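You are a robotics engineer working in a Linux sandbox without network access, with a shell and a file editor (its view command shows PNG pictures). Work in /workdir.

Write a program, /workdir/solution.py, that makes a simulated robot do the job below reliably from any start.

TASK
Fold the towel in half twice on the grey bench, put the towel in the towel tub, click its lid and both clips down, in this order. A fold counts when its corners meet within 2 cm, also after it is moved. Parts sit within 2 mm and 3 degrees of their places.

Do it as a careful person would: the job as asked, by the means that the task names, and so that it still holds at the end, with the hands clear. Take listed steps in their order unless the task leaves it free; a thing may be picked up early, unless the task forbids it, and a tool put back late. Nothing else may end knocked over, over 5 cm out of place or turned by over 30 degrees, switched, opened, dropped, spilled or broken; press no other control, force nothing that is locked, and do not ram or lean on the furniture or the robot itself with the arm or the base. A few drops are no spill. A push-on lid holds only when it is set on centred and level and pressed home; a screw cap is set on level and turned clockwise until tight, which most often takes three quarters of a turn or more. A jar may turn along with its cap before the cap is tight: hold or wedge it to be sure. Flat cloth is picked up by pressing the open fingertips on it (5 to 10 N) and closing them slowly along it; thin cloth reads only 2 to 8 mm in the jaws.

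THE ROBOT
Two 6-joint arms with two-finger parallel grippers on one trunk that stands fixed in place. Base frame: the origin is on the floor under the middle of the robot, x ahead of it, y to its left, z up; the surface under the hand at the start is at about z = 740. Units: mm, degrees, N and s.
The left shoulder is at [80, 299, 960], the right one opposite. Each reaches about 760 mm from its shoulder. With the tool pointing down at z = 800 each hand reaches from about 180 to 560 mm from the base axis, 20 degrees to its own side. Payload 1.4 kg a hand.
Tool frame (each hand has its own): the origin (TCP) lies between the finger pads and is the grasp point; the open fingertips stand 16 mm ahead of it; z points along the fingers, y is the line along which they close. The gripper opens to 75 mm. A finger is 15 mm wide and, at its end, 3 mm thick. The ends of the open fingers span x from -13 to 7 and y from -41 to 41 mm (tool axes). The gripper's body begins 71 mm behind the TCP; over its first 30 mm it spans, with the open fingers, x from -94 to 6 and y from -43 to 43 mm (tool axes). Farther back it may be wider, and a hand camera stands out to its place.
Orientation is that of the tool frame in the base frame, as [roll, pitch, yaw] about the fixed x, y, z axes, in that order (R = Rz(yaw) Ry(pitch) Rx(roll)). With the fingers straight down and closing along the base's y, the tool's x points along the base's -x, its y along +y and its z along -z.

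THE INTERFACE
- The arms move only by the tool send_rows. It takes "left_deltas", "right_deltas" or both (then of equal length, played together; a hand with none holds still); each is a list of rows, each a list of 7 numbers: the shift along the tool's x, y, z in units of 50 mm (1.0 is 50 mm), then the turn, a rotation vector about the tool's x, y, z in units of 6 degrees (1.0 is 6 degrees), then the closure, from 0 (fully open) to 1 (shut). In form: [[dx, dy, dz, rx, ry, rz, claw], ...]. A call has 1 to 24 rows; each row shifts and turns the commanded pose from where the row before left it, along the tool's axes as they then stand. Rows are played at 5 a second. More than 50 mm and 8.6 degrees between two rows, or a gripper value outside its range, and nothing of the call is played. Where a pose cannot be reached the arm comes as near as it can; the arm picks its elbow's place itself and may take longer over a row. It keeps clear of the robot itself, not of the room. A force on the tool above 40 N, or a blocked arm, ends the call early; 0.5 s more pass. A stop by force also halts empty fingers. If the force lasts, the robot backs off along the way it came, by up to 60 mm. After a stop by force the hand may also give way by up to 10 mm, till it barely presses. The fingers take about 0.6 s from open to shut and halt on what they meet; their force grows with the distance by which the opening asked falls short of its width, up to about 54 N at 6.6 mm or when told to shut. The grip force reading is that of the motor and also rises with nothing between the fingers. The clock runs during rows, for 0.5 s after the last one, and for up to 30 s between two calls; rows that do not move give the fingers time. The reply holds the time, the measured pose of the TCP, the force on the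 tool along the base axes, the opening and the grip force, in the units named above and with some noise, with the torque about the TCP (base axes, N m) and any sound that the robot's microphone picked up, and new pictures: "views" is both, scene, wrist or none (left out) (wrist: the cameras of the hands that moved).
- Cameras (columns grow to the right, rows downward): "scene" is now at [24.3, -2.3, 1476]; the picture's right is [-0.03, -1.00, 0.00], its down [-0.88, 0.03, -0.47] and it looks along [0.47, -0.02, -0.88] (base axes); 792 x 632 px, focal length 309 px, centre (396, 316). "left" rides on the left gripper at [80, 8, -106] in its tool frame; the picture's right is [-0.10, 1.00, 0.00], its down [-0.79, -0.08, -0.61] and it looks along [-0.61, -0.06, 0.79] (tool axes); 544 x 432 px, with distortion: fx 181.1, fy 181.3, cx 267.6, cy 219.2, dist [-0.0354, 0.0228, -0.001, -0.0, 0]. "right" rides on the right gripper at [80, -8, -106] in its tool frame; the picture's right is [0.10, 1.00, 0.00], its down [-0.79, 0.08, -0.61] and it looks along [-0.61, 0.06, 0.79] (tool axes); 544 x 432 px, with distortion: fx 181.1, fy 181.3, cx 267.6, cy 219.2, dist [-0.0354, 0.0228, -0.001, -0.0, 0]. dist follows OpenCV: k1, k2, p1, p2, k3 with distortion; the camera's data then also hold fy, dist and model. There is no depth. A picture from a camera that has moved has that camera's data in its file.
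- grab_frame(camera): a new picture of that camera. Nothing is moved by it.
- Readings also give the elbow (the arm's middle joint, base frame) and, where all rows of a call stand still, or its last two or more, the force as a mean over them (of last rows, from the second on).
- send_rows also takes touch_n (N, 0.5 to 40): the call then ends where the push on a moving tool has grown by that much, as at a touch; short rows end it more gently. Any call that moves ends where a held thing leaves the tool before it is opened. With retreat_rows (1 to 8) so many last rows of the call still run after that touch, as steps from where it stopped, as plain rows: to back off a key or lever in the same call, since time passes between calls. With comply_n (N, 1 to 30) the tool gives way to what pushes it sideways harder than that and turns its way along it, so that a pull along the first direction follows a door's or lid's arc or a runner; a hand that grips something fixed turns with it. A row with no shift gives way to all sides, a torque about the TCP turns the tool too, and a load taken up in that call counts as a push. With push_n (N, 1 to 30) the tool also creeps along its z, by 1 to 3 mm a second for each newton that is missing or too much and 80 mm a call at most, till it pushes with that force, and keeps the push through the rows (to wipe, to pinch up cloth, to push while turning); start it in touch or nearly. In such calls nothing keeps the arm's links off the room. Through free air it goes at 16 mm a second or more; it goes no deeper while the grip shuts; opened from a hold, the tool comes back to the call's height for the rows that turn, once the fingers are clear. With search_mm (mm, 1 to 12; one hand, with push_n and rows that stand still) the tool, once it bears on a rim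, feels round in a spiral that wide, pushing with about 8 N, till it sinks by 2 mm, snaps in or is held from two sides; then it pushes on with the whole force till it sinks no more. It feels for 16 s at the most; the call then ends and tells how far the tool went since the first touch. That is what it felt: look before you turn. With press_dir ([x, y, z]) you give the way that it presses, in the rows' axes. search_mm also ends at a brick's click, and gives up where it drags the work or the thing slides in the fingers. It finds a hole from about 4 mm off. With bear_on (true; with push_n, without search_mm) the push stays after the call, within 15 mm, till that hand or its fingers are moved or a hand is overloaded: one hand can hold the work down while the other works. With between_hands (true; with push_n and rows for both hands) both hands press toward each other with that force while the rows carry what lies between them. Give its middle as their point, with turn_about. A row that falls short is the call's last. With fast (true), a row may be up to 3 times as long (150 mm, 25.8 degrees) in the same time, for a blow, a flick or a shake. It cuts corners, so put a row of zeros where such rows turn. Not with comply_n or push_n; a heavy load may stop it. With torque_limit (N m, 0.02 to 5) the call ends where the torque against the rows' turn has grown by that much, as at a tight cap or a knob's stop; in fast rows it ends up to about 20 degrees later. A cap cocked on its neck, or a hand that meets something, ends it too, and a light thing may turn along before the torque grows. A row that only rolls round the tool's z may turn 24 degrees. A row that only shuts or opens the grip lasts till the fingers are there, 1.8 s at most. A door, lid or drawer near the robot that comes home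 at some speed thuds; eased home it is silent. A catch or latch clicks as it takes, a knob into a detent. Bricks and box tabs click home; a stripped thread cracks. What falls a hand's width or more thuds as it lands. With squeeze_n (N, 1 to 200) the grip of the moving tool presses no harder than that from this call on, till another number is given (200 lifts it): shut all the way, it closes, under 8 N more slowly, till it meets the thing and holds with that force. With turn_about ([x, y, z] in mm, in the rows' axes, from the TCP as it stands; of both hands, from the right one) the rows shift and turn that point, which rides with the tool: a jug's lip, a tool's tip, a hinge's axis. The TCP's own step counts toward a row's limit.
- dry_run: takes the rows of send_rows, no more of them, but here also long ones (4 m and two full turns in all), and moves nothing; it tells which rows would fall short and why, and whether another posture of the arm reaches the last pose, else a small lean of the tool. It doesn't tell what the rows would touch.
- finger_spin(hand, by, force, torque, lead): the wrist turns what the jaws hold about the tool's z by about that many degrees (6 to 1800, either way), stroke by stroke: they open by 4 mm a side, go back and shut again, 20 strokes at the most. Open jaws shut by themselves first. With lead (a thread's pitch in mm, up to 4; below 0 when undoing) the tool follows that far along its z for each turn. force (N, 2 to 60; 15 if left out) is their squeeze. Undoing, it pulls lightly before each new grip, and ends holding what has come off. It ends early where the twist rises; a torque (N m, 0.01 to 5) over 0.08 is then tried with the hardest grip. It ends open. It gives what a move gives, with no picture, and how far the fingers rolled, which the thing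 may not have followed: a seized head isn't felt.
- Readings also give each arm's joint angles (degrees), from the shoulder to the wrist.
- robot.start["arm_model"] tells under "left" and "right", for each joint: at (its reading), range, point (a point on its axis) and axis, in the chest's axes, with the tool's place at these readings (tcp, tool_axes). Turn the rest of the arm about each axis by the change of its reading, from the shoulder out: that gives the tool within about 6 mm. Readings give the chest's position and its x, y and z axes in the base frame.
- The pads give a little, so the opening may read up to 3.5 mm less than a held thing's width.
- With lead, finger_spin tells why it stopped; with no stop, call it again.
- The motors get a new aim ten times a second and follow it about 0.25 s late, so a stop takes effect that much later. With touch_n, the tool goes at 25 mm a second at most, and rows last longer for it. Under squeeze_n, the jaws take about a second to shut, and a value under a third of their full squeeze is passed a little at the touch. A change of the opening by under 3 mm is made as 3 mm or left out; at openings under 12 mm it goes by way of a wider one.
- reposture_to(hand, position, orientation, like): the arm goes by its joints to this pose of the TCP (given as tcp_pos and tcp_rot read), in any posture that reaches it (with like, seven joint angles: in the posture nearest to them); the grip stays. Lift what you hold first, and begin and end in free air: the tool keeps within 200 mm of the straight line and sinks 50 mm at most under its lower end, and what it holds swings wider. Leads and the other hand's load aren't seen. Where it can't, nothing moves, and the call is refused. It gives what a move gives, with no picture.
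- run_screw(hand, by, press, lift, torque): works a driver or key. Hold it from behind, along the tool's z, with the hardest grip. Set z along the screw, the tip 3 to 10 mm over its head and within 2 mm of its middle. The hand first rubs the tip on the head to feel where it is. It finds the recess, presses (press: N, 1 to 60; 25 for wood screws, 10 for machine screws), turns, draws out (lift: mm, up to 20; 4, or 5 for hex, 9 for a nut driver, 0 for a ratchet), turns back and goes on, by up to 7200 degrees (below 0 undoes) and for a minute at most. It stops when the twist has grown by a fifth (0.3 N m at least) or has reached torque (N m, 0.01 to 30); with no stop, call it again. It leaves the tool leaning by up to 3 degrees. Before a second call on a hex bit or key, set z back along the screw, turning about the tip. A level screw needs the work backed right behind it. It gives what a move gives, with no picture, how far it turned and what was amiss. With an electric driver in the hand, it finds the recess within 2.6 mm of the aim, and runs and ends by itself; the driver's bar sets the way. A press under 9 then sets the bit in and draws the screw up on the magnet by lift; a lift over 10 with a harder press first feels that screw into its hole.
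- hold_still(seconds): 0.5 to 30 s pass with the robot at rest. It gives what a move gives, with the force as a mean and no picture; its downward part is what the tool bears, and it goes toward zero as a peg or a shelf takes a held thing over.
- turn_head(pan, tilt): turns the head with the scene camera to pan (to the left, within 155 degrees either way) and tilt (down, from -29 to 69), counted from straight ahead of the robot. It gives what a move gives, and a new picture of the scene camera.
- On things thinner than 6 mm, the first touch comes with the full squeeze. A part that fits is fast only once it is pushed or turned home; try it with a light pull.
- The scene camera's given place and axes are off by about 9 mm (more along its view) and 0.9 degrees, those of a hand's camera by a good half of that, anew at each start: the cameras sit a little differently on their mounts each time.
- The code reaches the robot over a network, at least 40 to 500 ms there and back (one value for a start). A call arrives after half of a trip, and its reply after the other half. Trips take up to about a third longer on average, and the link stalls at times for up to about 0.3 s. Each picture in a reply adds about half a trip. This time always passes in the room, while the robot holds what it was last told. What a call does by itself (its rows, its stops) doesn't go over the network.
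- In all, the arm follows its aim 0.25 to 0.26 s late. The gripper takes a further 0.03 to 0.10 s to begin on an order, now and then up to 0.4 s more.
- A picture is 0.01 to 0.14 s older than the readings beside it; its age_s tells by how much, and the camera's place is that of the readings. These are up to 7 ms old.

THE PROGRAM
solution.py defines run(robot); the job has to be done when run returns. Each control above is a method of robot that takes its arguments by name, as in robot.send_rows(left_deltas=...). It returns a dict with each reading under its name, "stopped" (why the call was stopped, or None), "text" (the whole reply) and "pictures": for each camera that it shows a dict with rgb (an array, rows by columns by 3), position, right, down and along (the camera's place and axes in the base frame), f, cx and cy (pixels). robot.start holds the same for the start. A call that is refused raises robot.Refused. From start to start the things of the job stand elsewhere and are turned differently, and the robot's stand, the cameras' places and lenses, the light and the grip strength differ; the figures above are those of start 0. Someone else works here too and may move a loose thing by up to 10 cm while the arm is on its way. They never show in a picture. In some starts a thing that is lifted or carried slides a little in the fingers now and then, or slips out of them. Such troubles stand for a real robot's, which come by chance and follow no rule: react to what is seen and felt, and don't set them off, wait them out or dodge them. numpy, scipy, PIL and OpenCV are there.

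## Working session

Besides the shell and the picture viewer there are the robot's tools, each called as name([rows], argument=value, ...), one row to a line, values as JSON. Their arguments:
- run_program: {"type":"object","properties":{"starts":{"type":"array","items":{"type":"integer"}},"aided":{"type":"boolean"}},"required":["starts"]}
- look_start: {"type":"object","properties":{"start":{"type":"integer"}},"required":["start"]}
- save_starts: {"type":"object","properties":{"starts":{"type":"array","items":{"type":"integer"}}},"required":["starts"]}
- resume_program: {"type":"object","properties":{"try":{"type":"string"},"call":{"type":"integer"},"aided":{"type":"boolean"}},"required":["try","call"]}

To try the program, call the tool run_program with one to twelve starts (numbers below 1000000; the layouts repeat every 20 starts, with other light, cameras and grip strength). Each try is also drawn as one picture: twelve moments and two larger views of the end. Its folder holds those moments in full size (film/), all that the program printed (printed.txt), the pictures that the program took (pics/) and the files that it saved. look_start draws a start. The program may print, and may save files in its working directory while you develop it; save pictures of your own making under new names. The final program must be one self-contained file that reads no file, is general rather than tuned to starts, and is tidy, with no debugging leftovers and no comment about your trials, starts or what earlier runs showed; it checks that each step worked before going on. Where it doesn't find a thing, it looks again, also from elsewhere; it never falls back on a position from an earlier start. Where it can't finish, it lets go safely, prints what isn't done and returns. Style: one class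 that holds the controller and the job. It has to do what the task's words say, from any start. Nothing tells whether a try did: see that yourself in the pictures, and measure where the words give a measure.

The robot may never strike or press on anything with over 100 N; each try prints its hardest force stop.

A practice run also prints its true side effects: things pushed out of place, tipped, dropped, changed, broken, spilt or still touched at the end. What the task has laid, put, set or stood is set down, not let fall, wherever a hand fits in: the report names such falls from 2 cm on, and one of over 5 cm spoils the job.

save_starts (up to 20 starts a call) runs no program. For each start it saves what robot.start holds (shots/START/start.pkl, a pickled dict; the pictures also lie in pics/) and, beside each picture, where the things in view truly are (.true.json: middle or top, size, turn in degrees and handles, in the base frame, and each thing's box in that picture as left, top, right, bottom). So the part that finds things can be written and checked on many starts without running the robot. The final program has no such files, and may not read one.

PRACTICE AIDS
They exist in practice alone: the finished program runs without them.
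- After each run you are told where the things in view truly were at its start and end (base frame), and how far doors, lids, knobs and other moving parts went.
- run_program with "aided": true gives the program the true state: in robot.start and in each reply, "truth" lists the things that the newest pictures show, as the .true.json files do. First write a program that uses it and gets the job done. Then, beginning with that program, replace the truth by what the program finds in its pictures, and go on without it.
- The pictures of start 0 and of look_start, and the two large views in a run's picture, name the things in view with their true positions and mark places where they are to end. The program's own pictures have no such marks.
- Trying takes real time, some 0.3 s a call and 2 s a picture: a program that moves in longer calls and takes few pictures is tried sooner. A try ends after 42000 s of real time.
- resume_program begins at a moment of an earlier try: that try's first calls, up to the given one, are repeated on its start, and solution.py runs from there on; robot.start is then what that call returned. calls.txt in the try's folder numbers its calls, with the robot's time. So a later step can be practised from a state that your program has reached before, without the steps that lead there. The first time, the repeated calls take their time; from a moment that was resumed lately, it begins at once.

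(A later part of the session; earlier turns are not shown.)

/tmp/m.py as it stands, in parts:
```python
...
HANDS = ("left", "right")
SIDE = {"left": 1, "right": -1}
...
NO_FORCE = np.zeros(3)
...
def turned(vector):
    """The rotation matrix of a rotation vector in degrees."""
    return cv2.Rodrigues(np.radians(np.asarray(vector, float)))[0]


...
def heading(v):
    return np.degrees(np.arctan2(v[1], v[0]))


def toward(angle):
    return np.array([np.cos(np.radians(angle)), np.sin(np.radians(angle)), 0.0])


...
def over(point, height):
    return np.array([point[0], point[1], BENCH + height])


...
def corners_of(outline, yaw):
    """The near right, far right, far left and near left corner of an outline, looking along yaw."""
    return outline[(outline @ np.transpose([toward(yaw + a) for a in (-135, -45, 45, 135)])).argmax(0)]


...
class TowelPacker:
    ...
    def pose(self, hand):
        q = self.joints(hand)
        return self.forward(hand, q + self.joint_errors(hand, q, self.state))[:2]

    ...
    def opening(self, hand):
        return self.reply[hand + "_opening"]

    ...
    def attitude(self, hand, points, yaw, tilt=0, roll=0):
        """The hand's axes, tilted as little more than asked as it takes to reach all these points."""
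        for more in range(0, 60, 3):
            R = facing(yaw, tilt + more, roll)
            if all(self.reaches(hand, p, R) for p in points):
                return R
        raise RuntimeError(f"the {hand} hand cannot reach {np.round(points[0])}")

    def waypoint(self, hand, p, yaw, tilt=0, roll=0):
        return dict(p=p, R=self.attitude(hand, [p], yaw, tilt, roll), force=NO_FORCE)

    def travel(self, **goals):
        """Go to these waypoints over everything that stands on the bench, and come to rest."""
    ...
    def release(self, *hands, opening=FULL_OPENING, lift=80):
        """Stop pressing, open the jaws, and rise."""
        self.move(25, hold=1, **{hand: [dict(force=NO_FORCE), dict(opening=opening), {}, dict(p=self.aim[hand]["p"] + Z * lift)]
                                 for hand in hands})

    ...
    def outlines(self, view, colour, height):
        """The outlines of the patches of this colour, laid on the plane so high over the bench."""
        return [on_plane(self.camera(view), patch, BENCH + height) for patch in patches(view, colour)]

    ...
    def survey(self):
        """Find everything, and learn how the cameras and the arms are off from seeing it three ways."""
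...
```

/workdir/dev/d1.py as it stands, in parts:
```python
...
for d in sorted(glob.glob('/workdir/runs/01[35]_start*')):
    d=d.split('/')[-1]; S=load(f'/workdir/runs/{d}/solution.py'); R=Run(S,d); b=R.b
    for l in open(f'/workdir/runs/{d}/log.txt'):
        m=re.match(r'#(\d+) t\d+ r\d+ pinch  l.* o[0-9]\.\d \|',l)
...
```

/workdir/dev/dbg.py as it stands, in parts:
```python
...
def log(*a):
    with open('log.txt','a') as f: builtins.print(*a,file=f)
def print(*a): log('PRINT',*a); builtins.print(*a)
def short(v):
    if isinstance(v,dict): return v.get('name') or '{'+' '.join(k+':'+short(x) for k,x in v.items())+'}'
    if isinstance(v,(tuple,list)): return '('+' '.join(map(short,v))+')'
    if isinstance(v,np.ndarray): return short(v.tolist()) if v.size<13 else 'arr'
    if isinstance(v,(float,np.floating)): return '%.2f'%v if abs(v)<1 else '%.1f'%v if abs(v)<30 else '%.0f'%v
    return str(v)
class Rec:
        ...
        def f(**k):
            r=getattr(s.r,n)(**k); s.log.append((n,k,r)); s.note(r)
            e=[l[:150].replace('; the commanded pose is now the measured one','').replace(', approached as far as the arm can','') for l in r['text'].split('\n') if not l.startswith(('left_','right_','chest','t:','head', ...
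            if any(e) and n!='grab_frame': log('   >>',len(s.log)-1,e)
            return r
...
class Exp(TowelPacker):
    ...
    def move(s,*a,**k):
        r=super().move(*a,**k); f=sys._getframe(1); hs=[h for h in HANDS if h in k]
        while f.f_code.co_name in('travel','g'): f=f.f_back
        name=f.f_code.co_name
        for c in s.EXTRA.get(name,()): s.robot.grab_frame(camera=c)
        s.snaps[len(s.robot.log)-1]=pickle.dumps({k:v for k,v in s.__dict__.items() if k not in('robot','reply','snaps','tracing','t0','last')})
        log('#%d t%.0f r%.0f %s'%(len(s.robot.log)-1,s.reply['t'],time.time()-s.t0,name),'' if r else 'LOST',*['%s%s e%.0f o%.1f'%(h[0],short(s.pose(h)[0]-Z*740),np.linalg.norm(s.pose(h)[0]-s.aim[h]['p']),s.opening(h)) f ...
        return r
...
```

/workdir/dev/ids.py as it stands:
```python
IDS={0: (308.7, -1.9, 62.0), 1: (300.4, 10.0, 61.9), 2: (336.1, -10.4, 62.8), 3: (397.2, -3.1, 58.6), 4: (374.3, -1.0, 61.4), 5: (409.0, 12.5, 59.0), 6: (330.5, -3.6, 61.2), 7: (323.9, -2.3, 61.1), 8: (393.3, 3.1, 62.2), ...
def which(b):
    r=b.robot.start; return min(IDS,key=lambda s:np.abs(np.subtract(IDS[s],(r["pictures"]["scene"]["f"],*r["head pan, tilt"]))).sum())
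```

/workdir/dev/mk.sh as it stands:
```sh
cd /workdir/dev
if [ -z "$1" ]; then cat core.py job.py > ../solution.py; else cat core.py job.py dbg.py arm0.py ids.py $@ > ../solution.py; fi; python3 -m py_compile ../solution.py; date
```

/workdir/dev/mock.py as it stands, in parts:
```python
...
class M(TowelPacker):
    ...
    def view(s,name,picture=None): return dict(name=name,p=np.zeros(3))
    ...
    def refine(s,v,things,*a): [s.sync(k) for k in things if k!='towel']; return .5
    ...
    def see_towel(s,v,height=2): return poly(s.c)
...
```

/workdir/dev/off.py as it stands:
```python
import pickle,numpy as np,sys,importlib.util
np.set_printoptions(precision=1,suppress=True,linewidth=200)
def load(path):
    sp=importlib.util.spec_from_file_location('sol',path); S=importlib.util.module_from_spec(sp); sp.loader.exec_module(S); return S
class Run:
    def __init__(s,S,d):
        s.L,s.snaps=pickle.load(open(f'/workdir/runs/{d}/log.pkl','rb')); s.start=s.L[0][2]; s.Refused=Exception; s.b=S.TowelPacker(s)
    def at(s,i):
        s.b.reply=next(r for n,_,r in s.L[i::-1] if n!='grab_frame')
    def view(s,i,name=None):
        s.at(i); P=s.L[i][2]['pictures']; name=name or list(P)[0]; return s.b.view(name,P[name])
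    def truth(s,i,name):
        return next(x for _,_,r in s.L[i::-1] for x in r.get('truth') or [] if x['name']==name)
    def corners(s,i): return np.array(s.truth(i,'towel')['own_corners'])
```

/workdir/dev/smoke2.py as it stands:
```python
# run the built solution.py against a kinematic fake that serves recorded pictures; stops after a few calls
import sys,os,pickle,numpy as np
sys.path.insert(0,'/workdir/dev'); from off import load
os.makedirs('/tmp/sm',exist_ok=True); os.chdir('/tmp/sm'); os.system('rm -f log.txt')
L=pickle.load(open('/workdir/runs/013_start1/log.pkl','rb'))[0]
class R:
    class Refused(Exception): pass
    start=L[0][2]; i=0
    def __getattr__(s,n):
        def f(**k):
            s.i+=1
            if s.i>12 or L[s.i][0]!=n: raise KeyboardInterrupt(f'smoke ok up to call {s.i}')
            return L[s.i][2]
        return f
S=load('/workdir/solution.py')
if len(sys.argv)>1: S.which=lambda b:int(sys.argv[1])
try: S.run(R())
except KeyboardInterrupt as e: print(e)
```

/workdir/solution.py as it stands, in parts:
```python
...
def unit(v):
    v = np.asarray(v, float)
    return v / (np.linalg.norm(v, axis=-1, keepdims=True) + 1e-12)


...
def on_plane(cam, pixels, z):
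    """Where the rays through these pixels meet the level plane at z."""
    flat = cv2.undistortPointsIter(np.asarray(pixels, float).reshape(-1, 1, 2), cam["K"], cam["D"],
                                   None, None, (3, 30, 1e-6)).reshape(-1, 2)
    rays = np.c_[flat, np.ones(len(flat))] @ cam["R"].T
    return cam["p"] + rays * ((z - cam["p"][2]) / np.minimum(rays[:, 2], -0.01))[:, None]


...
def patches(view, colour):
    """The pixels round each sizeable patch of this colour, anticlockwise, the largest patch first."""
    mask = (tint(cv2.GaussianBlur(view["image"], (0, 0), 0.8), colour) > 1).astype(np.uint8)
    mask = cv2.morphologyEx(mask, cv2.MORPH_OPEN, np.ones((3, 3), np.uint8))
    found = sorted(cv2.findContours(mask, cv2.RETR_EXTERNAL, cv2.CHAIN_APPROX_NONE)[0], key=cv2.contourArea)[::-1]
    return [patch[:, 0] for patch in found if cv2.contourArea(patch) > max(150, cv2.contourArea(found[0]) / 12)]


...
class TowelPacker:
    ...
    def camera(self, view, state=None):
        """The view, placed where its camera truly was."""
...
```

View /workdir/pics/z.png

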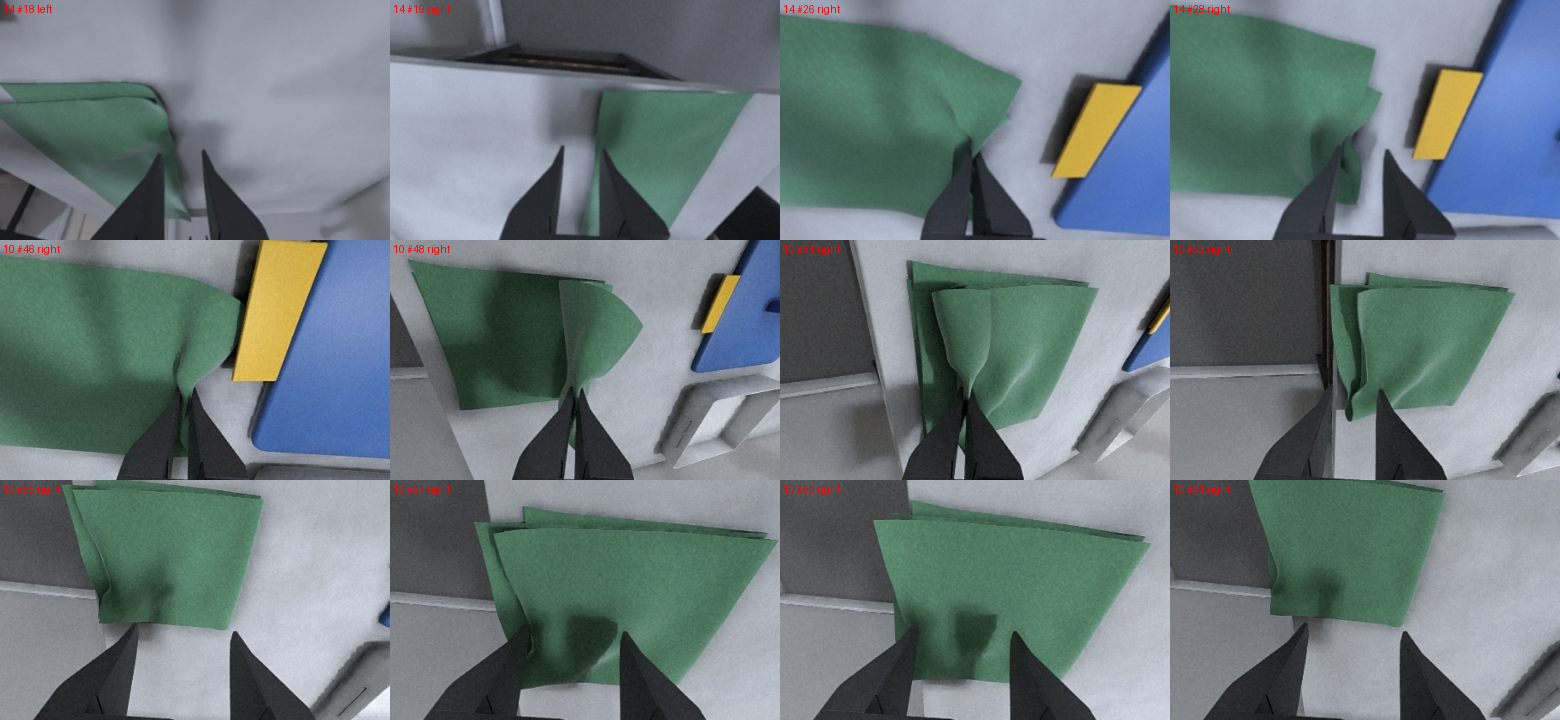

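```bash
cd /workdir/dev; cat > v3.py <<'E'
def trials(s):
    rng=np.random.default_rng(which(s)+100); s.survey()
    corners=corners_of(s.see_towel(s.tracing[0]),0)
    C={'right':corners[:2],'left':corners[[3,2]]}
    def frame(): 
        m={h:over(C[h].mean(0),1) for h in HANDS}; return m,heading(m['left']-m['right'])-90
    def look(first=False):
        m,yaw=frame()
        s.travel(**{h:{**s.waypoint(h,m[h]+toward(yaw-90*SIDE[h])*42+Z*50,yaw-90*SIDE[h]),'opening':40} for h in HANDS})
        V={h:s.view(h) for h in HANDS}
        if first: [s.refine(v,('towel',),(25,15,8,4,2),.15) for v in V.values()]
        for h in HANDS: C[h]=see(V[h],yaw)
        return {h:np.linalg.norm(C[h][0]-C[h][1]) for h in HANDS}
    def see(v,yaw):
        c=corners_of(s.outlines(v,'green',2)[0] if 0 else s.see_towel(v),yaw); return c[:2] if v['name']=='right' else c[[3,2]]
    def dd():
        c=np.array(s.robot.truth['towel']['own_corners']); return {'left':np.linalg.norm(c[3]-c[2]),'right':np.linalg.norm(c[0]-c[1])}
    for n in range(7):
        if time.time()-s.t0>1700: break
        w=look(n==0)
        for k in range(2):
            d=dd(); h=min(HANDS,key=d.get); log('W',short(w),short(d))
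            if d[h]>290: break
            m,yaw=frame(); out=toward(yaw)*(1 if (m['left']+m['right'])[0]/2<420 else -1)
            p=m[h]+out*115+toward(yaw-90*SIDE[h])*(110 if n==0 else 65); R=s.attitude(h,[p+out*50+Z*50,p+Z*70],yaw)
            s.travel(**{h:dict(p=p+Z*70,R=R,opening=75)})
            s.move(12,**{h:[dict(p=p+Z*10),dict(p=p),dict(force=-Z*3),dict(force=out*2.5-Z*3),dict(p=p+out*32),dict(force=NO_FORCE),dict(p=p+out*32+Z*30)]})
            for x in HANDS: C[x]=C[x]+out*20
            w=look()
        m,yaw=frame(); d0=dd(); off=rng.choice([0,-4])
        F={h:dict(inset=rng.choice([30,39,48,57]),force=rng.choice([6,11]),op=rng.choice([33,40])) for h in HANDS}
        P={h:m[h]+toward(yaw-90*SIDE[h])*F[h]['inset']+toward(yaw)*off for h in HANDS}
        s.move(15,**{h:[{**s.waypoint(h,p+Z*12,yaw-90*SIDE[h]),'opening':F[h]['op']},dict(p=p+Z*5),dict(p=p),dict(force=-Z*F[h]['force'])] for h,p in P.items()})
        pre={h:(see(s.view(h),yaw)-s.pose(h)[0])@turned(Z*yaw) for h in HANDS}; fz={h:s.reply[h+'_wrist_force'][2] for h in HANDS}
        s.move(**{h:[dict(p=p+Z*0.6*(1-k%2),opening=o) for k,o in enumerate(np.linspace(F[h]['op'],0,6)[1:])] for h,p in P.items()})
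        for h in HANDS:
            q=(see(s.view(h),yaw)-s.pose(h)[0])@turned(Z*yaw)
            log('TRIAL',n,h,*F[h].values(),off,'%.0f %.0f'%(d0[h],dd()[h]),'%.0f %.0f'%tuple(np.linalg.norm(q[:,:2],axis=1)),s.opening(h),'%.1f %.1f %.0f'%(-pre[h][:,0].mean(),abs(pre[h][:,1].mean()),np.ptp(pre[h][:,0])),'%.1f'%(s.pose(h)[0][2]-740),fz[h])
        s.release(*HANDS,opening=55,lift=50)
def variant(b): Exp.run=trials
E
sh mk.sh v3.py; python3 smoke2.py; tail -3 /tmp/sm/log.txt | cut -c1-200
```

```text
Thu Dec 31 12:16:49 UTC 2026
smoke ok up to call 12
#8 t24 r3 look  l(414 43 53) e15 o40.0 r(415 -242 51) e3 o40.0 | 
W {left:293 right:296} {left:296 right:294}
#11 t27 r3 trials  l(410 41 2.1) e29 o40.0 r(422 -246 2.3) e12 o40.0 | 
```

run_program(starts=[0,1,3,6,7,9,10,13,14,15,16,19], aided=true)

```text
start 0: the program ran to its end; ended at 155 s after 88 calls; force stops 0; side effects: none; picture: runs/016_start0/film.png
truly, at the start (base frame, mm): towel middle [389.0, -105.0, 742.0], its own corners [[247.0, -282.0, 743.0], [527.0, -281.0, 741.0], [538.0, 70.0, 741.0], [243.0, 71.0, 741.0]], 95% lying open; grey bench top [469.0, 350.0, 740.0], turned -90.0 degrees; towel tub top [608.0, 284.0, 744.0], turned -103.0 degrees; towel tub middle [608.0, 284.0, 769.0], turned -103.0 degrees; blue tub lid middle [340.0, 230.0, 758.0], turned 95.0 degrees; right tub clip middle [328.0, 362.0, 754.0], turned to 99.8 degrees (shut 0.0, open 100.0); left tub clip middle [352.0, 98.0, 754.0], turned to 99.8 degrees (shut 0.0, open 100.0); crumpled t-shirt middle [372.0, 545.0, 770.0], its own corners (two of the hem, then the upper outer ends) [[295.0, 565.0, 742.0], [361.0, 516.0, 744.0], [360.0, 459.0, 741.0], [317.0, 634.0, 741.0]], the middle of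 its top edge [471.0, 520.0, 749.0], 18% lying open
truly, at the end (base frame, mm): towel middle [395.0, -89.0, 741.0], its own corners [[257.0, -272.0, 744.0], [551.0, -258.0, 741.0], [526.0, 97.0, 741.0], [247.0, 84.0, 741.0]], 97% lying open; towel tub middle [608.0, 284.0, 769.0], turned -103.0 degrees; blue tub lid middle [340.0, 230.0, 758.0], turned 95.0 degrees; left tub clip middle [352.0, 98.0, 754.0], turned to 99.8 degrees (shut 0.0, open 100.0)
truly, parts that move: right tub clip turns from 0 (shut) to 100 (open) degrees: 99.8 at the start, 99.8 to 99.8 on the way, 99.8 at the end; left tub clip turns from 0 (shut) to 100 (open) degrees: 99.8 at the start, 99.8 to 99.8 on the way, 99.8 at the end

start 1: the program ran to its end; ended at 181 s after 98 calls; force stops 0; side effects: none; picture: runs/016_start1/film.png
truly, at the start (base frame, mm): towel middle [389.0, -105.0, 742.0], its own corners [[247.0, -282.0, 743.0], [527.0, -281.0, 741.0], [538.0, 70.0, 741.0], [243.0, 71.0, 741.0]], 95% lying open; grey bench top [469.0, 350.0, 740.0], turned -90.0 degrees; towel tub top [600.0, 241.0, 744.0], turned -95.0 degrees; towel tub middle [600.0, 241.0, 769.0], turned -95.0 degrees; blue tub lid middle [337.0, 254.0, 758.0], turned -92.0 degrees; right tub clip middle [333.0, 121.0, 754.0], turned to 99.9 degrees (shut 0.0, open 100.0); left tub clip middle [340.0, 386.0, 754.0], turned to 99.9 degrees (shut 0.0, open 100.0); crumpled t-shirt middle [372.0, 545.0, 770.0], its own corners (two of the hem, then the upper outer ends) [[295.0, 565.0, 742.0], [361.0, 516.0, 744.0], [360.0, 459.0, 741.0], [317.0, 634.0, 741.0]], the middle of its top edge [471.0, 520.0, 749.0], 18% lying open
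truly, at the end (base frame, mm): towel middle [438.0, -95.0, 741.0], its own corners [[280.0, -263.0, 744.0], [570.0, -282.0, 741.0], [594.0, 74.0, 741.0], [306.0, 93.0, 741.0]], 99% lying open; towel tub middle [600.0, 241.0, 769.0], turned -95.0 degrees; blue tub lid middle [337.0, 254.0, 758.0], turned -92.0 degrees; right tub clip middle [333.0, 121.0, 754.0], turned to 99.9 degrees (shut 0.0, open 100.0); left tub clip middle [340.0, 386.0, 754.0], turned to 99.9 degrees (shut 0.0, open 100.0)
truly, parts that move: right tub clip turns from 0 (shut) to 100 (open) degrees: 99.9 at the start, 99.9 to 99.9 on the way, 99.9 at the end; left tub clip turns from 0 (shut) to 100 (open) degrees: 99.9 at the start, 99.9 to 99.9 on the way, 99.9 at the end

start 3: the program ran to its end; ended at 235 s after 113 calls; force stops 0; side effects: none; picture: runs/016_start3/film.png
truly, at the start (base frame, mm): towel middle [463.0, -212.0, 742.0], its own corners [[319.0, -388.0, 743.0], [600.0, -389.0, 741.0], [613.0, -38.0, 741.0], [318.0, -35.0, 741.0]], 95% lying open; grey bench top [519.0, 250.0, 740.0], turned -90.0 degrees; towel tub top [652.0, 154.0, 744.0], turned 69.0 degrees; towel tub middle [652.0, 154.0, 769.0], turned 69.0 degrees; blue tub lid middle [389.0, 155.0, 758.0], turned -90.0 degrees; right tub clip middle [389.0, 22.0, 754.0], turned to 99.9 degrees (shut 0.0, open 100.0); left tub clip middle [389.0, 288.0, 754.0], turned to 99.9 degrees (shut 0.0, open 100.0); crumpled t-shirt middle [422.0, 445.0, 770.0], its own corners (two of the hem, then the upper outer ends) [[345.0, 465.0, 742.0], [411.0, 416.0, 744.0], [410.0, 359.0, 741.0], [367.0, 534.0, 741.0]], the middle of its top edge [521.0, 420.0, 749.0], 18% lying open
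truly, at the end (base frame, mm): towel middle [437.0, -161.0, 741.0], its own corners [[273.0, -321.0, 744.0], [562.0, -352.0, 741.0], [596.0, 2.0, 741.0], [317.0, 30.0, 741.0]], 97% lying open; towel tub top [652.0, 154.0, 744.0], turned 69.0 degrees; towel tub middle [652.0, 154.0, 769.0], turned 69.0 degrees; blue tub lid middle [389.0, 155.0, 758.0], turned -90.0 degrees; right tub clip middle [389.0, 22.0, 754.0], turned to 99.9 degrees (shut 0.0, open 100.0); left tub clip middle [389.0, 288.0, 754.0], turned to 99.9 degrees (shut 0.0, open 100.0); picking board middle [439.0, -205.0, 374.0], turned -90.0 degrees
truly, parts that move: right tub clip turns from 0 (shut) to 100 (open) degrees: 99.9 at the start, 99.9 to 99.9 on the way, 99.9 at the end; left tub clip turns from 0 (shut) to 100 (open) degrees: 99.9 at the start, 99.9 to 99.9 on the way, 99.9 at the end

start 6: the program ran to its end; ended at 148 s after 83 calls; force stops 0; side effects: none; picture: runs/016_start6/film.png
truly, at the start (base frame, mm): towel middle [389.0, -155.0, 742.0], its own corners [[247.0, -332.0, 743.0], [527.0, -331.0, 741.0], [538.0, 20.0, 741.0], [243.0, 21.0, 741.0]], 95% lying open; grey bench top [469.0, 300.0, 740.0], turned -90.0 degrees; towel tub top [614.0, 160.0, 744.0], turned 168.0 degrees; towel tub middle [614.0, 160.0, 769.0], turned 168.0 degrees; blue tub lid middle [332.0, 173.0, 758.0], turned -92.0 degrees; right tub clip middle [327.0, 40.0, 754.0], turned to 99.9 degrees (shut 0.0, open 100.0); left tub clip middle [337.0, 305.0, 754.0], turned to 99.9 degrees (shut 0.0, open 100.0); crumpled t-shirt middle [372.0, 495.0, 770.0], its own corners (two of the hem, then the upper outer ends) [[295.0, 515.0, 742.0], [361.0, 466.0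, 744.0], [360.0, 409.0, 741.0], [317.0, 584.0, 741.0]], the middle of its top edge [471.0, 470.0, 749.0], 18% lying open
truly, at the end (base frame, mm): towel middle [391.0, -148.0, 741.0], its own corners [[197.0, -273.0, 743.0], [479.0, -359.0, 741.0], [582.0, -19.0, 741.0], [313.0, 56.0, 741.0]], 98% lying open; grey bench top [469.0, 300.0, 740.0], turned -90.0 degrees; towel tub top [614.0, 160.0, 744.0], turned 168.0 degrees; towel tub middle [614.0, 160.0, 769.0], turned 168.0 degrees; blue tub lid middle [332.0, 173.0, 758.0], turned -92.0 degrees; right tub clip middle [327.0, 40.0, 754.0], turned to 99.9 degrees (shut 0.0, open 100.0); left tub clip middle [337.0, 305.0, 754.0], turned to 99.9 degrees (shut 0.0, open 100.0)
truly, parts that move: right tub clip turns from 0 (shut) to 100 (open) degrees: 99.9 at the start, 99.9 to 99.9 on the way, 99.9 at the end; left tub clip turns from 0 (shut) to 100 (open) degrees: 99.9 at the start, 99.9 to 99.9 on the way, 99.9 at the end

start 7: the program ran to its end; ended at 197 s after 98 calls; force stops 0; side effects: none; picture: runs/016_start7/film.png
truly, at the start (base frame, mm): towel middle [389.0, -155.0, 742.0], its own corners [[247.0, -332.0, 743.0], [527.0, -331.0, 741.0], [538.0, 20.0, 741.0], [243.0, 21.0, 741.0]], 95% lying open; grey bench top [469.0, 300.0, 740.0], turned -90.0 degrees; towel tub top [595.0, 138.0, 744.0], turned -3.0 degrees; towel tub middle [595.0, 138.0, 769.0], turned -3.0 degrees; blue tub lid middle [339.0, 156.0, 758.0], turned -94.0 degrees; right tub clip middle [331.0, 24.0, 754.0], turned to 99.9 degrees (shut 0.0, open 100.0); left tub clip middle [347.0, 289.0, 754.0], turned to 99.9 degrees (shut 0.0, open 100.0); crumpled t-shirt middle [372.0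, 495.0, 770.0], its own corners (two of the hem, then the upper outer ends) [[295.0, 515.0, 742.0], [361.0, 466.0, 744.0], [360.0, 409.0, 741.0], [317.0, 584.0, 741.0]], the middle of its top edge [471.0, 470.0, 749.0], 18% lying open
truly, at the end (base frame, mm): towel middle [436.0, -136.0, 742.0], its own corners [[308.0, -326.0, 744.0], [601.0, -296.0, 741.0], [545.0, 36.0, 764.0], [279.0, 30.0, 741.0]], 96% lying open; grey bench top [469.0, 300.0, 740.0], turned -90.0 degrees; towel tub middle [594.0, 139.0, 769.0], turned -3.0 degrees; blue tub lid middle [339.0, 156.0, 758.0], turned -94.0 degrees; right tub clip middle [331.0, 24.0, 754.0], turned to 99.9 degrees (shut 0.0, open 100.0)
truly, parts that move: right tub clip turns from 0 (shut) to 100 (open) degrees: 99.9 at the start, 99.9 to 99.9 on the way, 99.9 at the end; left tub clip turns from 0 (shut) to 100 (open) degrees: 99.9 at the start, 99.9 to 99.9 on the way, 99.9 at the end

start 9: the program ran to its end; ended at 194 s after 108 calls; force stops 0; side effects: none; picture: runs/016_start9/film.png
truly, at the start (base frame, mm): towel middle [477.0, -39.0, 742.0], its own corners [[327.0, -210.0, 743.0], [607.0, -221.0, 741.0], [634.0, 129.0, 741.0], [339.0, 143.0, 741.0]], 94% lying open; grey bench top [519.0, 400.0, 740.0], turned -90.0 degrees; towel tub top [657.0, 331.0, 744.0], turned -100.0 degrees; towel tub middle [657.0, 331.0, 769.0], turned -100.0 degrees; blue tub lid middle [384.0, 353.0, 758.0], turned -88.0 degrees; right tub clip middle [388.0, 221.0, 754.0], turned to 99.9 degrees (shut 0.0, open 100.0); left tub clip middle [380.0, 486.0, 754.0], turned to 99.9 degrees (shut 0.0, open 100.0); crumpled t-shirt middle [422.0, 595.0, 770.0], its own corners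 (two of the hem, then the upper outer ends) [[345.0, 615.0, 742.0], [411.0, 566.0, 744.0], [410.0, 509.0, 741.0], [367.0, 684.0, 741.0]], the middle of its top edge [521.0, 570.0, 749.0], 18% lying open
truly, at the end (base frame, mm): towel middle [411.0, 31.0, 741.0], its own corners [[225.0, -106.0, 744.0], [513.0, -174.0, 741.0], [588.0, 172.0, 741.0], [322.0, 234.0, 741.0]], 98% lying open; towel tub middle [657.0, 331.0, 769.0], turned -100.0 degrees; blue tub lid middle [384.0, 353.0, 758.0], turned -88.0 degrees; right tub clip middle [388.0, 221.0, 754.0], turned to 99.9 degrees (shut 0.0, open 100.0); crumpled t-shirt middle [422.0, 595.0, 770.0], its own corners (two of the hem, then the upper outer ends) [[345.0, 615.0, 742.0], [411.0, 566.0, 744.0], [410.0, 509.0, 741.0], [367.0, 684.0, 741.0]], the middle of its top edge [521.0, 570.0, 749.0], 18% lying open; picking board middle [439.0, -55.0, 374.0], turned -90.0 degrees
truly, parts that move: right tub clip turns from 0 (shut) to 100 (open) degrees: 99.9 at the start, 99.9 to 99.9 on the way, 99.9 at the end; left tub clip turns from 0 (shut) to 100 (open) degrees: 99.9 at the start, 99.9 to 99.9 on the way, 99.9 at the end

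start 10: the program ran to its end; ended at 163 s after 119 calls; force stops 0; side effects: none; picture: runs/016_start10/film.png
truly, at the start (base frame, mm): towel middle [401.0, -167.0, 742.0], its own corners [[258.0, -343.0, 743.0], [539.0, -343.0, 741.0], [550.0, 8.0, 741.0], [255.0, 10.0, 741.0]], 93% lying open; grey bench top [469.0, 300.0, 740.0], turned -90.0 degrees; towel tub top [584.0, 193.0, 744.0], turned 93.0 degrees; towel tub middle [584.0, 193.0, 769.0], turned 93.0 degrees; blue tub lid middle [340.0, 162.0, 758.0], turned -87.0 degrees; right tub clip middle [347.0, 30.0, 754.0], turned to 99.9 degrees (shut 0.0, open 100.0); left tub clip middle [334.0, 294.0, 754.0], turned to 99.9 degrees (shut 0.0, open 100.0); crumpled t-shirt middle [372.0, 495.0, 770.0], its own corners (two of the hem, then the upper outer ends) [[295.0, 515.0, 742.0], [361.0, 466.0, 744.0], [360.0, 409.0, 741.0], [317.0, 584.0, 741.0]], the middle of its top edge [471.0, 470.0, 749.0], 18% lying open
truly, at the end (base frame, mm): towel middle [472.0, -173.0, 741.0], its own corners [[340.0, -359.0, 744.0], [628.0, -339.0, 741.0], [598.0, 16.0, 741.0], [323.0, -3.0, 741.0]], 97% lying open; towel tub middle [584.0, 193.0, 769.0], turned 93.0 degrees; blue tub lid middle [340.0, 162.0, 758.0], turned -87.0 degrees; right tub clip middle [347.0, 30.0, 754.0], turned to 99.9 degrees (shut 0.0, open 100.0)
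truly, parts that move: right tub clip turns from 0 (shut) to 100 (open) degrees: 99.9 at the start, 99.9 to 99.9 on the way, 99.9 at the end; left tub clip turns from 0 (shut) to 100 (open) degrees: 99.9 at the start, 99.9 to 99.9 on the way, 99.9 at the end

start 13: the program ran to its end; ended at 180 s after 98 calls; force stops 0; side effects: none; picture: runs/016_start13/film.png
truly, at the start (base frame, mm): towel middle [405.0, -31.0, 742.0], its own corners [[252.0, -199.0, 743.0], [532.0, -215.0, 741.0], [564.0, 135.0, 741.0], [270.0, 153.0, 741.0]], 94% lying open; grey bench top [519.0, 400.0, 740.0], turned -90.0 degrees; towel tub top [643.0, 328.0, 744.0], turned -7.0 degrees; towel tub middle [643.0, 328.0, 769.0], turned -7.0 degrees; blue tub lid middle [387.0, 296.0, 758.0], turned -92.0 degrees; right tub clip middle [382.0, 163.0, 754.0], turned to 99.9 degrees (shut 0.0, open 100.0); left tub clip middle [392.0, 428.0, 754.0], turned to 99.9 degrees (shut 0.0, open 100.0); crumpled t-shirt middle [422.0, 595.0, 770.0], its own corners (two of the hem, then the upper outer ends) [[345.0, 615.0, 742.0], [411.0, 566.0, 744.0], [410.0, 509.0, 741.0], [367.0, 684.0, 741.0]], the middle of its top edge [521.0, 570.0, 749.0], 18% lying open
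truly, at the end (base frame, mm): towel middle [402.0, -35.0, 741.0], its own corners [[328.0, -252.0, 744.0], [604.0, -147.0, 741.0], [464.0, 175.0, 741.0], [212.0, 78.0, 716.0]], 99% lying open; towel tub middle [643.0, 328.0, 769.0], turned -7.0 degrees; blue tub lid middle [387.0, 296.0, 758.0], turned -92.0 degrees; right tub clip middle [382.0, 163.0, 754.0], turned to 99.9 degrees (shut 0.0, open 100.0); picking board middle [439.0, -55.0, 374.0], turned -90.0 degrees
truly, parts that move: right tub clip turns from 0 (shut) to 100 (open) degrees: 99.9 at the start, 99.9 to 99.9 on the way, 99.9 at the end; left tub clip turns from 0 (shut) to 100 (open) degrees: 99.9 at the start, 99.9 to 99.9 on the way, 99.9 at the end

start 14: the program ran to its end; ended at 218 s after 113 calls; force stops 0; side effects: none; picture: runs/016_start14/film.png
truly, at the start (base frame, mm): towel middle [414.0, -149.0, 742.0], its own corners [[266.0, -321.0, 743.0], [546.0, -330.0, 741.0], [569.0, 21.0, 741.0], [274.0, 32.0, 741.0]], 94% lying open; grey bench top [519.0, 300.0, 740.0], turned -90.0 degrees; towel tub top [643.0, 203.0, 744.0], turned -171.0 degrees; towel tub middle [643.0, 203.0, 769.0], turned -171.0 degrees; blue tub lid middle [380.0, 209.0, 758.0], turned -91.0 degrees; right tub clip middle [378.0, 76.0, 754.0], turned to 99.9 degrees (shut 0.0, open 100.0); left tub clip middle [383.0, 341.0, 754.0], turned to 99.9 degrees (shut 0.0, open 100.0); crumpled t-shirt middle [422.0, 495.0, 770.0], its own corners (two of the hem, then the upper outer ends) [[345.0, 515.0, 742.0], [411.0, 466.0, 744.0], [410.0, 409.0, 741.0], [367.0, 584.0, 741.0]], the middle of its top edge [521.0, 470.0, 749.0], 18% lying open
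truly, at the end (base frame, mm): towel middle [440.0, -87.0, 742.0], its own corners [[284.0, -250.0, 743.0], [556.0, -276.0, 741.0], [593.0, 77.0, 741.0], [324.0, 92.0, 741.0]], 93% lying open; towel tub middle [643.0, 203.0, 769.0], turned -171.0 degrees; blue tub lid middle [381.0, 209.0, 758.0], turned -91.0 degrees; right tub clip middle [378.0, 76.0, 748.0], turned to 74.5 degrees (shut 0.0, open 100.0)
truly, parts that move: right tub clip turns from 0 (shut) to 100 (open) degrees: 99.9 at the start, 74.5 to 99.9 on the way, 74.5 at the end; left tub clip turns from 0 (shut) to 100 (open) degrees: 99.9 at the start, 99.9 to 99.9 on the way, 99.9 at the end

start 15: the program ran to its end; ended at 203 s after 88 calls; force stops 0; side effects: none; picture: runs/016_start15/film.png
truly, at the start (base frame, mm): towel middle [518.0, -155.0, 742.0], its own corners [[375.0, -332.0, 743.0], [656.0, -332.0, 741.0], [667.0, 20.0, 741.0], [372.0, 21.0, 741.0]], 94% lying open; grey bench top [569.0, 300.0, 740.0], turned -90.0 degrees; towel tub top [696.0, 251.0, 744.0], turned 6.0 degrees; towel tub middle [696.0, 251.0, 769.0], turned 6.0 degrees; blue tub lid middle [429.0, 185.0, 758.0], turned -84.0 degrees; left tub clip middle [416.0, 316.0, 754.0], turned to 99.9 degrees (shut 0.0, open 100.0); right tub clip middle [442.0, 53.0, 754.0], turned to 99.9 degrees (shut 0.0, open 100.0); crumpled t-shirt middle [472.0, 495.0, 770.0], its own corners (two of the hem, then the upper outer ends) [[395.0, 515.0, 742.0], [461.0, 466.0, 744.0], [460.0, 409.0, 741.0], [417.0, 584.0, 741.0]], the middle of its top edge [571.0, 470.0, 749.0], 18% lying open
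truly, at the end (base frame, mm): towel middle [373.0, -201.0, 729.0], its own corners [[280.0, -271.0, 600.0], [390.0, -359.0, 665.0], [582.0, -136.0, 741.0], [336.0, 22.0, 741.0]], 76% lying open; towel tub top [696.0, 251.0, 744.0], turned 6.0 degrees; towel tub middle [696.0, 251.0, 769.0], turned 6.0 degrees; blue tub lid middle [429.0, 185.0, 758.0], turned -84.0 degrees; right tub clip middle [442.0, 53.0, 754.0], turned to 99.9 degrees (shut 0.0, open 100.0); left tub clip middle [416.0, 316.0, 754.0], turned to 99.9 degrees (shut 0.0, open 100.0); picking board middle [489.0, -155.0, 374.0], turned -90.0 degrees; mailer leaflet middle [718.0, -60.0, 503.0], turned -90.0 degrees
truly, parts that move: left tub clip turns from 0 (shut) to 100 (open) degrees: 99.9 at the start, 99.9 to 99.9 on the way, 99.9 at the end; right tub clip turns from 0 (shut) to 100 (open) degrees: 99.9 at the start, 99.9 to 99.9 on the way, 99.9 at the end

start 16: the program ran to its end; ended at 203 s after 143 calls; force stops 0; side effects: none; picture: runs/016_start16/film.png
truly, at the start (base frame, mm): towel middle [395.0, -116.0, 742.0], its own corners [[253.0, -294.0, 743.0], [534.0, -292.0, 741.0], [543.0, 59.0, 741.0], [248.0, 59.0, 741.0]], 93% lying open; grey bench top [469.0, 350.0, 740.0], turned -90.0 degrees; towel tub top [600.0, 267.0, 744.0], turned -85.0 degrees; towel tub middle [600.0, 267.0, 769.0], turned -85.0 degrees; blue tub lid middle [336.0, 231.0, 758.0], turned 84.0 degrees; left tub clip middle [322.0, 99.0, 754.0], turned to 99.8 degrees (shut 0.0, open 100.0); right tub clip middle [350.0, 363.0, 754.0], turned to 99.8 degrees (shut 0.0, open 100.0); crumpled t-shirt middle [372.0, 545.0, 770.0], its own corners (two of the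 hem, then the upper outer ends) [[295.0, 565.0, 742.0], [361.0, 516.0, 744.0], [360.0, 459.0, 741.0], [317.0, 634.0, 741.0]], the middle of its top edge [471.0, 520.0, 749.0], 18% lying open
truly, at the end (base frame, mm): towel middle [388.0, -151.0, 740.0], its own corners [[318.0, -315.0, 677.0], [590.0, -265.0, 741.0], [458.0, 67.0, 741.0], [187.0, -41.0, 741.0]], 95% lying open; grey bench top [469.0, 350.0, 740.0], turned -90.0 degrees; towel tub middle [600.0, 267.0, 769.0], turned -85.0 degrees; blue tub lid middle [336.0, 231.0, 758.0], turned 84.0 degrees; left tub clip middle [322.0, 99.0, 754.0], turned to 99.8 degrees (shut 0.0, open 100.0); right tub clip middle [350.0, 363.0, 754.0], turned to 99.8 degrees (shut 0.0, open 100.0)
truly, parts that move: left tub clip turns from 0 (shut) to 100 (open) degrees: 99.8 at the start, 99.8 to 99.8 on the way, 99.8 at the end; right tub clip turns from 0 (shut) to 100 (open) degrees: 99.8 at the start, 99.8 to 99.8 on the way, 99.8 at the end

start 19: the program ran to its end; ended at 159 s after 97 calls; force stops 0; side effects: none; picture: runs/016_start19/film.png
truly, at the start (base frame, mm): towel middle [370.0, -190.0, 742.0], its own corners [[233.0, -372.0, 743.0], [513.0, -362.0, 741.0], [513.0, -11.0, 741.0], [218.0, -19.0, 741.0]], 94% lying open; grey bench top [469.0, 250.0, 740.0], turned -90.0 degrees; towel tub top [620.0, 154.0, 744.0], turned -92.0 degrees; towel tub middle [620.0, 154.0, 769.0], turned -92.0 degrees; blue tub lid middle [355.0, 149.0, 758.0], turned -92.0 degrees; right tub clip middle [351.0, 17.0, 754.0], turned to 99.9 degrees (shut 0.0, open 100.0); left tub clip middle [359.0, 282.0, 754.0], turned to 99.9 degrees (shut 0.0, open 100.0); crumpled t-shirt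 middle [372.0, 445.0, 770.0], its own corners (two of the hem, then the upper outer ends) [[295.0, 465.0, 742.0], [361.0, 416.0, 744.0], [360.0, 359.0, 741.0], [317.0, 534.0, 741.0]], the middle of its top edge [471.0, 420.0, 749.0], 18% lying open
truly, at the end (base frame, mm): towel middle [382.0, -177.0, 741.0], its own corners [[238.0, -356.0, 744.0], [533.0, -350.0, 741.0], [526.0, 6.0, 741.0], [232.0, -2.0, 741.0]], 100% lying open; towel tub middle [620.0, 154.0, 769.0], turned -92.0 degrees; blue tub lid middle [355.0, 149.0, 758.0], turned -92.0 degrees; right tub clip middle [351.0, 17.0, 754.0], turned to 99.9 degrees (shut 0.0, open 100.0)
truly, parts that move: right tub clip turns from 0 (shut) to 100 (open) degrees: 99.9 at the start, 99.9 to 99.9 on the way, 99.9 at the end; left tub clip turns from 0 (shut) to 100 (open) degrees: 99.9 at the start, 99.9 to 99.9 on the way, 99.9 at the end
```

```bash
cd /workdir/dev; cat > d2.py <<'E'
import glob,numpy as np,sys
rows=[]
for d in sorted(glob.glob(f'/workdir/runs/{sys.argv[1]}_start*'),key=lambda d:int(d.split('start')[1])):
    s=int(d.split('start')[1]); T=[l.split()[1:] for l in open(d+'/log.txt') if l.startswith('TRIAL')]
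    for a,b in zip(T[::2],T[1::2]):
        o=[]
        for t in (a,b):
            n,h=int(t[0]),t[1]; inset,force,op,off,d0,d1,rn,rf,jaw,px,py,pw,z,fz=map(float,t[2:])
            good=d1>254 and abs(rn-rf)<10 and jaw>.8
            rows.append((s,n,h=='left',inset,force,op,off,d0,good,px,py))
            o.append('%s i%.0f f%-2.0f o%.0f %.0f>%.0f r%.0f/%.0f %s x%+.0f z%.0f'%('  ' if good else 'XX',inset,force,op,d0,d1,rn,rf,'' if jaw>.8 else 'EMPTY',px,z))
        if 'XX' in ''.join(o): print(s,a[0],' | '.join(o))
R=np.array(rows,float); R=R[R[:,7]>286]; print(len(R))
for k,n in((3,'inset'),(4,'force'),(5,'op'),(6,'off')):
    print(n,*['%g: L %d/%d R %d/%d  '%(v,*[f(R[(R[:,k]==v)&(R[:,2]==h),8]) for h in(1,0) for f in(np.sum,len)]) for v in np.unique(R[:,k])])
E
python3 d2.py 016
```

```text
3 0 XX i39 f6  o33 294>262 r143/126  x+6 z3 | XX i48 f6  o40 296>247 r131/137  x-4 z2
3 1 XX i48 f11 o33 290>260 r125/135  x-8 z-0 | XX i30 f6  o33 292>257 r124/142  x-2 z2
3 3 XX i48 f11 o33 290>243 r134/120  x+4 z0 |    i39 f6  o40 293>263 r138/137  x+2 z3
3 4 XX i39 f6  o33 288>244 r129/126  x+7 z1 | XX i57 f6  o33 292>231 r127/137  x-4 z2
6 5 XX i30 f11 o40 294>261 r126/139  x+1 z-0 |    i48 f6  o33 293>264 r142/139  x+2 z2
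6 6 XX i39 f6  o33 292>262 r128/145  x-1 z1 |    i48 f6  o40 294>264 r144/139  x+3 z2
9 0 XX i48 f6  o40 295>247 r122/137  x-2 z1 |    i39 f11 o33 297>262 r138/140  x-2 z4
9 1 XX i30 f11 o33 292>262 r138/125  x+2 z0 |    i30 f11 o33 293>265 r140/134  x+2 z3
9 2 XX i48 f11 o40 291>244 r126/135  x+1 z0 |    i57 f11 o33 292>265 r146/143  x+0 z4
9 3 XX i30 f11 o33 292>253 r131/125  x-3 z0 |    i48 f11 o33 290>264 r143/140  x-1 z4
9 5 XX i48 f6  o33 288>243 r127/135  x+2 z1 |    i48 f11 o40 294>263 r146/140  x+1 z4
9 6 XX i30 f6  o40 291>248 r132/121  x+1 z1 |    i39 f11 o40 294>265 r143/139  x+1 z4
13 0    i30 f11 o33 296>265 r134/136  x+1 z3 | XX i57 f6  o33 297>251 r148/129  x+6 z2
14 0 XX i48 f11 o33 296>243 r136/122  x+5 z2 |    i30 f6  o33 295>264 r136/134  x+3 z3
14 1 XX i57 f11 o33 289>232 r115/143  x-2 z2 |    i48 f11 o33 296>266 r140/139  x+0 z2
14 2 XX i48 f6  o40 292>234 r128/124  x+5 z3 |    i48 f6  o33 294>263 r139/139  x+3 z3
14 3 XX i30 f6  o40 292>239 r132/115  x+1 z2 |    i48 f11 o33 291>266 r140/139  x+2 z2
15 2    i39 f6  o33 293>263 r131/134  x-1 z3 | XX i48 f6  o33 291>242 r142/117  x-1 z2
15 3    i39 f6  o40 290>255 r133/133  x-0 z4 | XX i39 f6  o33 190>189 r108/83 EMPTY x+1 z2
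15 4 XX i39 f11 o40 290>235 r129/116  x+1 z3 | XX i30 f11 o40 161>159 r90/49  x+14 z1
16 1    i30 f11 o33 293>264 r134/134  x-2 z2 | XX i48 f6  o33 294>238 r121/137  x+4 z2
16 2    i48 f11 o33 288>260 r138/137  x-0 z3 | XX i48 f11 o40 295>262 r129/142  x+6 z2
16 3    i48 f6  o33 292>265 r141/138  x+3 z3 | XX i57 f11 o40 290>260 r129/139  x+12 z2
16 5    i48 f11 o33 294>260 r138/138  x+1 z3 | XX i30 f11 o40 288>260 r121/143  x+5 z2
153
inset 30: L 15/20 R 17/19   39: L 15/19 R 17/17   48: L 15/22 R 17/21   57: L 15/16 R 16/19  
force 6: L 26/34 R 30/36   11: L 34/43 R 37/40  
op 33: L 35/45 R 38/43   40: L 25/32 R 29/33  
off -4: L 29/35 R 29/36   0: L 31/42 R 38/40  
```

```bash
cd /workdir/dev; cat > d3.py <<'E'
from off import *
import re,glob
from scipy.optimize import least_squares
for d in sorted(glob.glob('/workdir/runs/016_start*'),key=lambda d:int(d.split('start')[1])):
    d=d.split('/')[-1]; S=load(f'/workdir/runs/{d}/solution.py'); R=Run(S,d); b=R.b
    txt=open(f'/workdir/runs/{d}/log.txt').read(); idx=[int(x) for x in re.findall(r'#(\d+) t\d+ r\d+ trials  l.* r\(',txt)]; T=[l.split() for l in txt.split('\n') if l.startswith('TRIAL')]
    for k,h in enumerate(S.HANDS):
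        out=[]; E=[]
        for n,(i,j) in enumerate(zip(idx[::2],idx[1::2])):
            t=T[2*n+k]; d0,d1,rn,rf=map(float,t[7:11]); good=d1>254 and abs(rn-rf)<10
            b.__dict__.update(pickle.loads(R.snaps[i])); R.at(i); p,Rh=b.pose(h); y=Rh[:,1]*np.sign(Rh[0,1]); t0=b.reply['t']
            v=R.view(i+1+k); cam=b.camera(v); c=R.corners(i+1+k); R.at(j); p2=b.pose(h)[0]
            if d0>288:
                px=S.patches(v,'green')[0].astype(float); W=S.on_plane(cam,px,741.5); sel=[]
                for a,e in ((0,3),(1,2),(3,2) if k==0 else (0,1)):
                    nrm=S.unit(np.cross(c[e]-c[a],S.Z)); m=(np.abs((W-c[a])@nrm)<14)&(np.linalg.norm(W-c[a],axis=1)>15)&(np.linalg.norm(W-c[e],axis=1)>15)&(np.abs(px[:,0]-268)>(140 if abs(a-e)!=1 or a==1 else 0)); sel.append((px[m],c[a],nrm))
                def res(x):
                    Q=S.turned(x[3:]); cm={**cam,'p':p+x[:3]+Q@(cam['p']-p),'R':Q@cam['R']}
                    return np.concatenate([(S.on_plane(cm,q,741.5)-a)@n for q,a,n in sel if len(q)]+[x/10,[(p[2]+x[2]-742)*3]])
                x=least_squares(res,np.zeros(6),loss='soft_l1').x; E.append([x[4],(p+x[:3]-c.mean(0))@S.unit(c[1]+c[2]-c[0]-c[3])])
            else: E.append([np.nan]*2)
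            out.append('%s%+.1f/%+.0f/%+.0f'%(' ' if good else 'F' if rf<rn else 'N',np.degrees(y[2]),E[-1][1],(p2-p)[0]))
        print(d[9:].ljust(2),h[0],'err %+.1f'%-np.nanmedian(np.array(E)[:,0]),' '.join(out))
E
python3 d3.py 2>&1 | tail -30
```

```text
0  l err -0.1  +0.0/+5/+1  +0.0/+4/-1  +0.0/+6/-0  +0.0/+0/-1  +0.0/-3/-0  +0.1/-19/+2  -0.1/-65/-0
0  r err -3.9  -0.0/+14/+1  +0.1/+13/-0  +0.0/+9/+1  +0.1/+8/+1  +0.1/+12/-1  +0.4/+7/+0  +0.2/+7/-1
1  l err -0.7  +0.1/+8/-0  +0.3/+8/+1  -0.5/+7/+2  -0.1/-1/+5  +0.1/-5/-1  -0.0/-15/-1  +0.1/+2/-0
1  r err -1.4  +0.1/+12/-1  -0.0/+14/+1  +0.2/+13/-1  -0.2/+1/+2  +0.1/-2/-0  +0.1/+3/-2  +0.1/+3/+0
3  l err +1.5 F+1.1/+15/+0 N-0.0/-19/+2  +0.7/+nan/+1 F+0.6/+7/+1 F+0.5/+nan/+0  +0.4/-62/+3
3  r err +1.6 N+0.0/+2/-1 N-0.1/-8/-2  +0.1/-5/-2  +0.0/-9/-3 N-0.3/-8/+1  -0.3/+nan/-2
6  l err +2.2  +0.4/+8/+1  -0.0/-10/+2  -0.1/-19/+2  +0.1/-14/+1  -0.3/-6/+1 N+0.2/-2/+1 N+0.3/+1/+1
6  r err -2.7  -0.3/+8/+2  -0.3/+6/+2  -0.1/+9/-0  +0.1/+1/+0  -0.0/+10/-0  +0.1/+8/-1  +0.3/+7/-3
7  l err +3.6  +0.0/-6/+0  +0.2/-12/-1  -0.0/-17/-1  +0.1/-13/-2  +0.1/-10/+1  -0.1/+nan/-1
7  r err -3.3  +0.2/+19/+1  +0.6/+10/+2  +0.2/+6/-1  +0.0/+2/-0  +0.1/+7/+1  +0.1/+16/+1
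9  l err -2.1 N-0.0/+6/+1 F+0.0/+12/+2 N-0.1/+8/+2 F-0.2/+15/+2  +0.0/+20/-0 N+0.1/+nan/-0 F+0.1/-58/+1
9  r err -4.1  +0.1/+18/+3  +0.0/+6/-0  -0.1/+2/+1  +0.0/+9/+1  -0.0/+18/-1  +0.1/+19/-1  +0.1/+4/-1
10 l err +0.3  +0.4/+7/-0  +0.0/-10/+1  +0.3/-6/+1  +0.5/-2/-0  +0.2/+1/-0  +0.2/-2/+2  +0.2/-3/-1
10 r err -2.5  -0.1/+10/+2  +0.0/+5/+2  +0.1/-5/+1  +0.1/+8/+1  +0.2/+7/+0  +0.1/+3/+1  +0.3/+9/+0
13 l err +1.3  -0.2/+5/+1  +0.4/+11/+1  +0.1/-39/-1  -0.3/+13/-2  -0.3/-11/-2  -0.1/-20/-1  -0.1/+nan/+0
13 r err -1.9 F+0.3/+24/+0  +0.0/+11/+2  +0.1/+6/-1  +0.2/-1/-0  +0.1/-4/+1  +0.0/-14/+2  -0.0/+15/+3
14 l err -0.6 F+0.3/+13/+1 N-0.1/-5/+2 F+0.2/+7/-0 F+0.2/+2/+1  +0.2/+1/+2  +0.0/+22/+1
14 r err -2.4  +0.1/+12/+0  +0.2/+6/-0  +0.2/+10/+0  +0.0/+5/+0  +0.2/+7/+0  +0.4/+6/-0
15 l err +10.1  +0.4/+3/+1  +0.6/-36/-0  +0.4/+1/+0  -0.1/-59/-0 F+0.1/-57/+1
15 r err -4.3  +0.0/+11/+2  +0.2/+10/+1 F+0.1/+21/+0 F+0.1/+nan/+3 F+0.3/+nan/+1
16 l err +1.9  -0.2/+3/-2  +0.2/-9/-1  -0.0/+nan/-2  +0.1/-6/-1  +0.0/-15/-1  -0.3/-18/-1  +0.0/-19/-1
16 r err +8.5  +0.1/+12/-0 N+0.1/+4/+2 N-0.0/-57/+0 N+0.1/-64/+1  -0.1/+69/+0 N+0.2/+nan/-1  -0.2/-52/-2
19 l err +1.8  +0.1/+9/-2  -0.2/-0/-1  -0.1/+2/-2  -0.1/-1/-1  +0.1/-5/+0  -0.1/-64/-1  +0.4/-63/-3
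19 r err -2.5  +0.6/+16/-2  +0.4/+13/-3  +0.7/+13/-4  +0.5/+10/-2  +0.6/+5/-0  +0.4/+9/-2  +0.7/+8/-2
```

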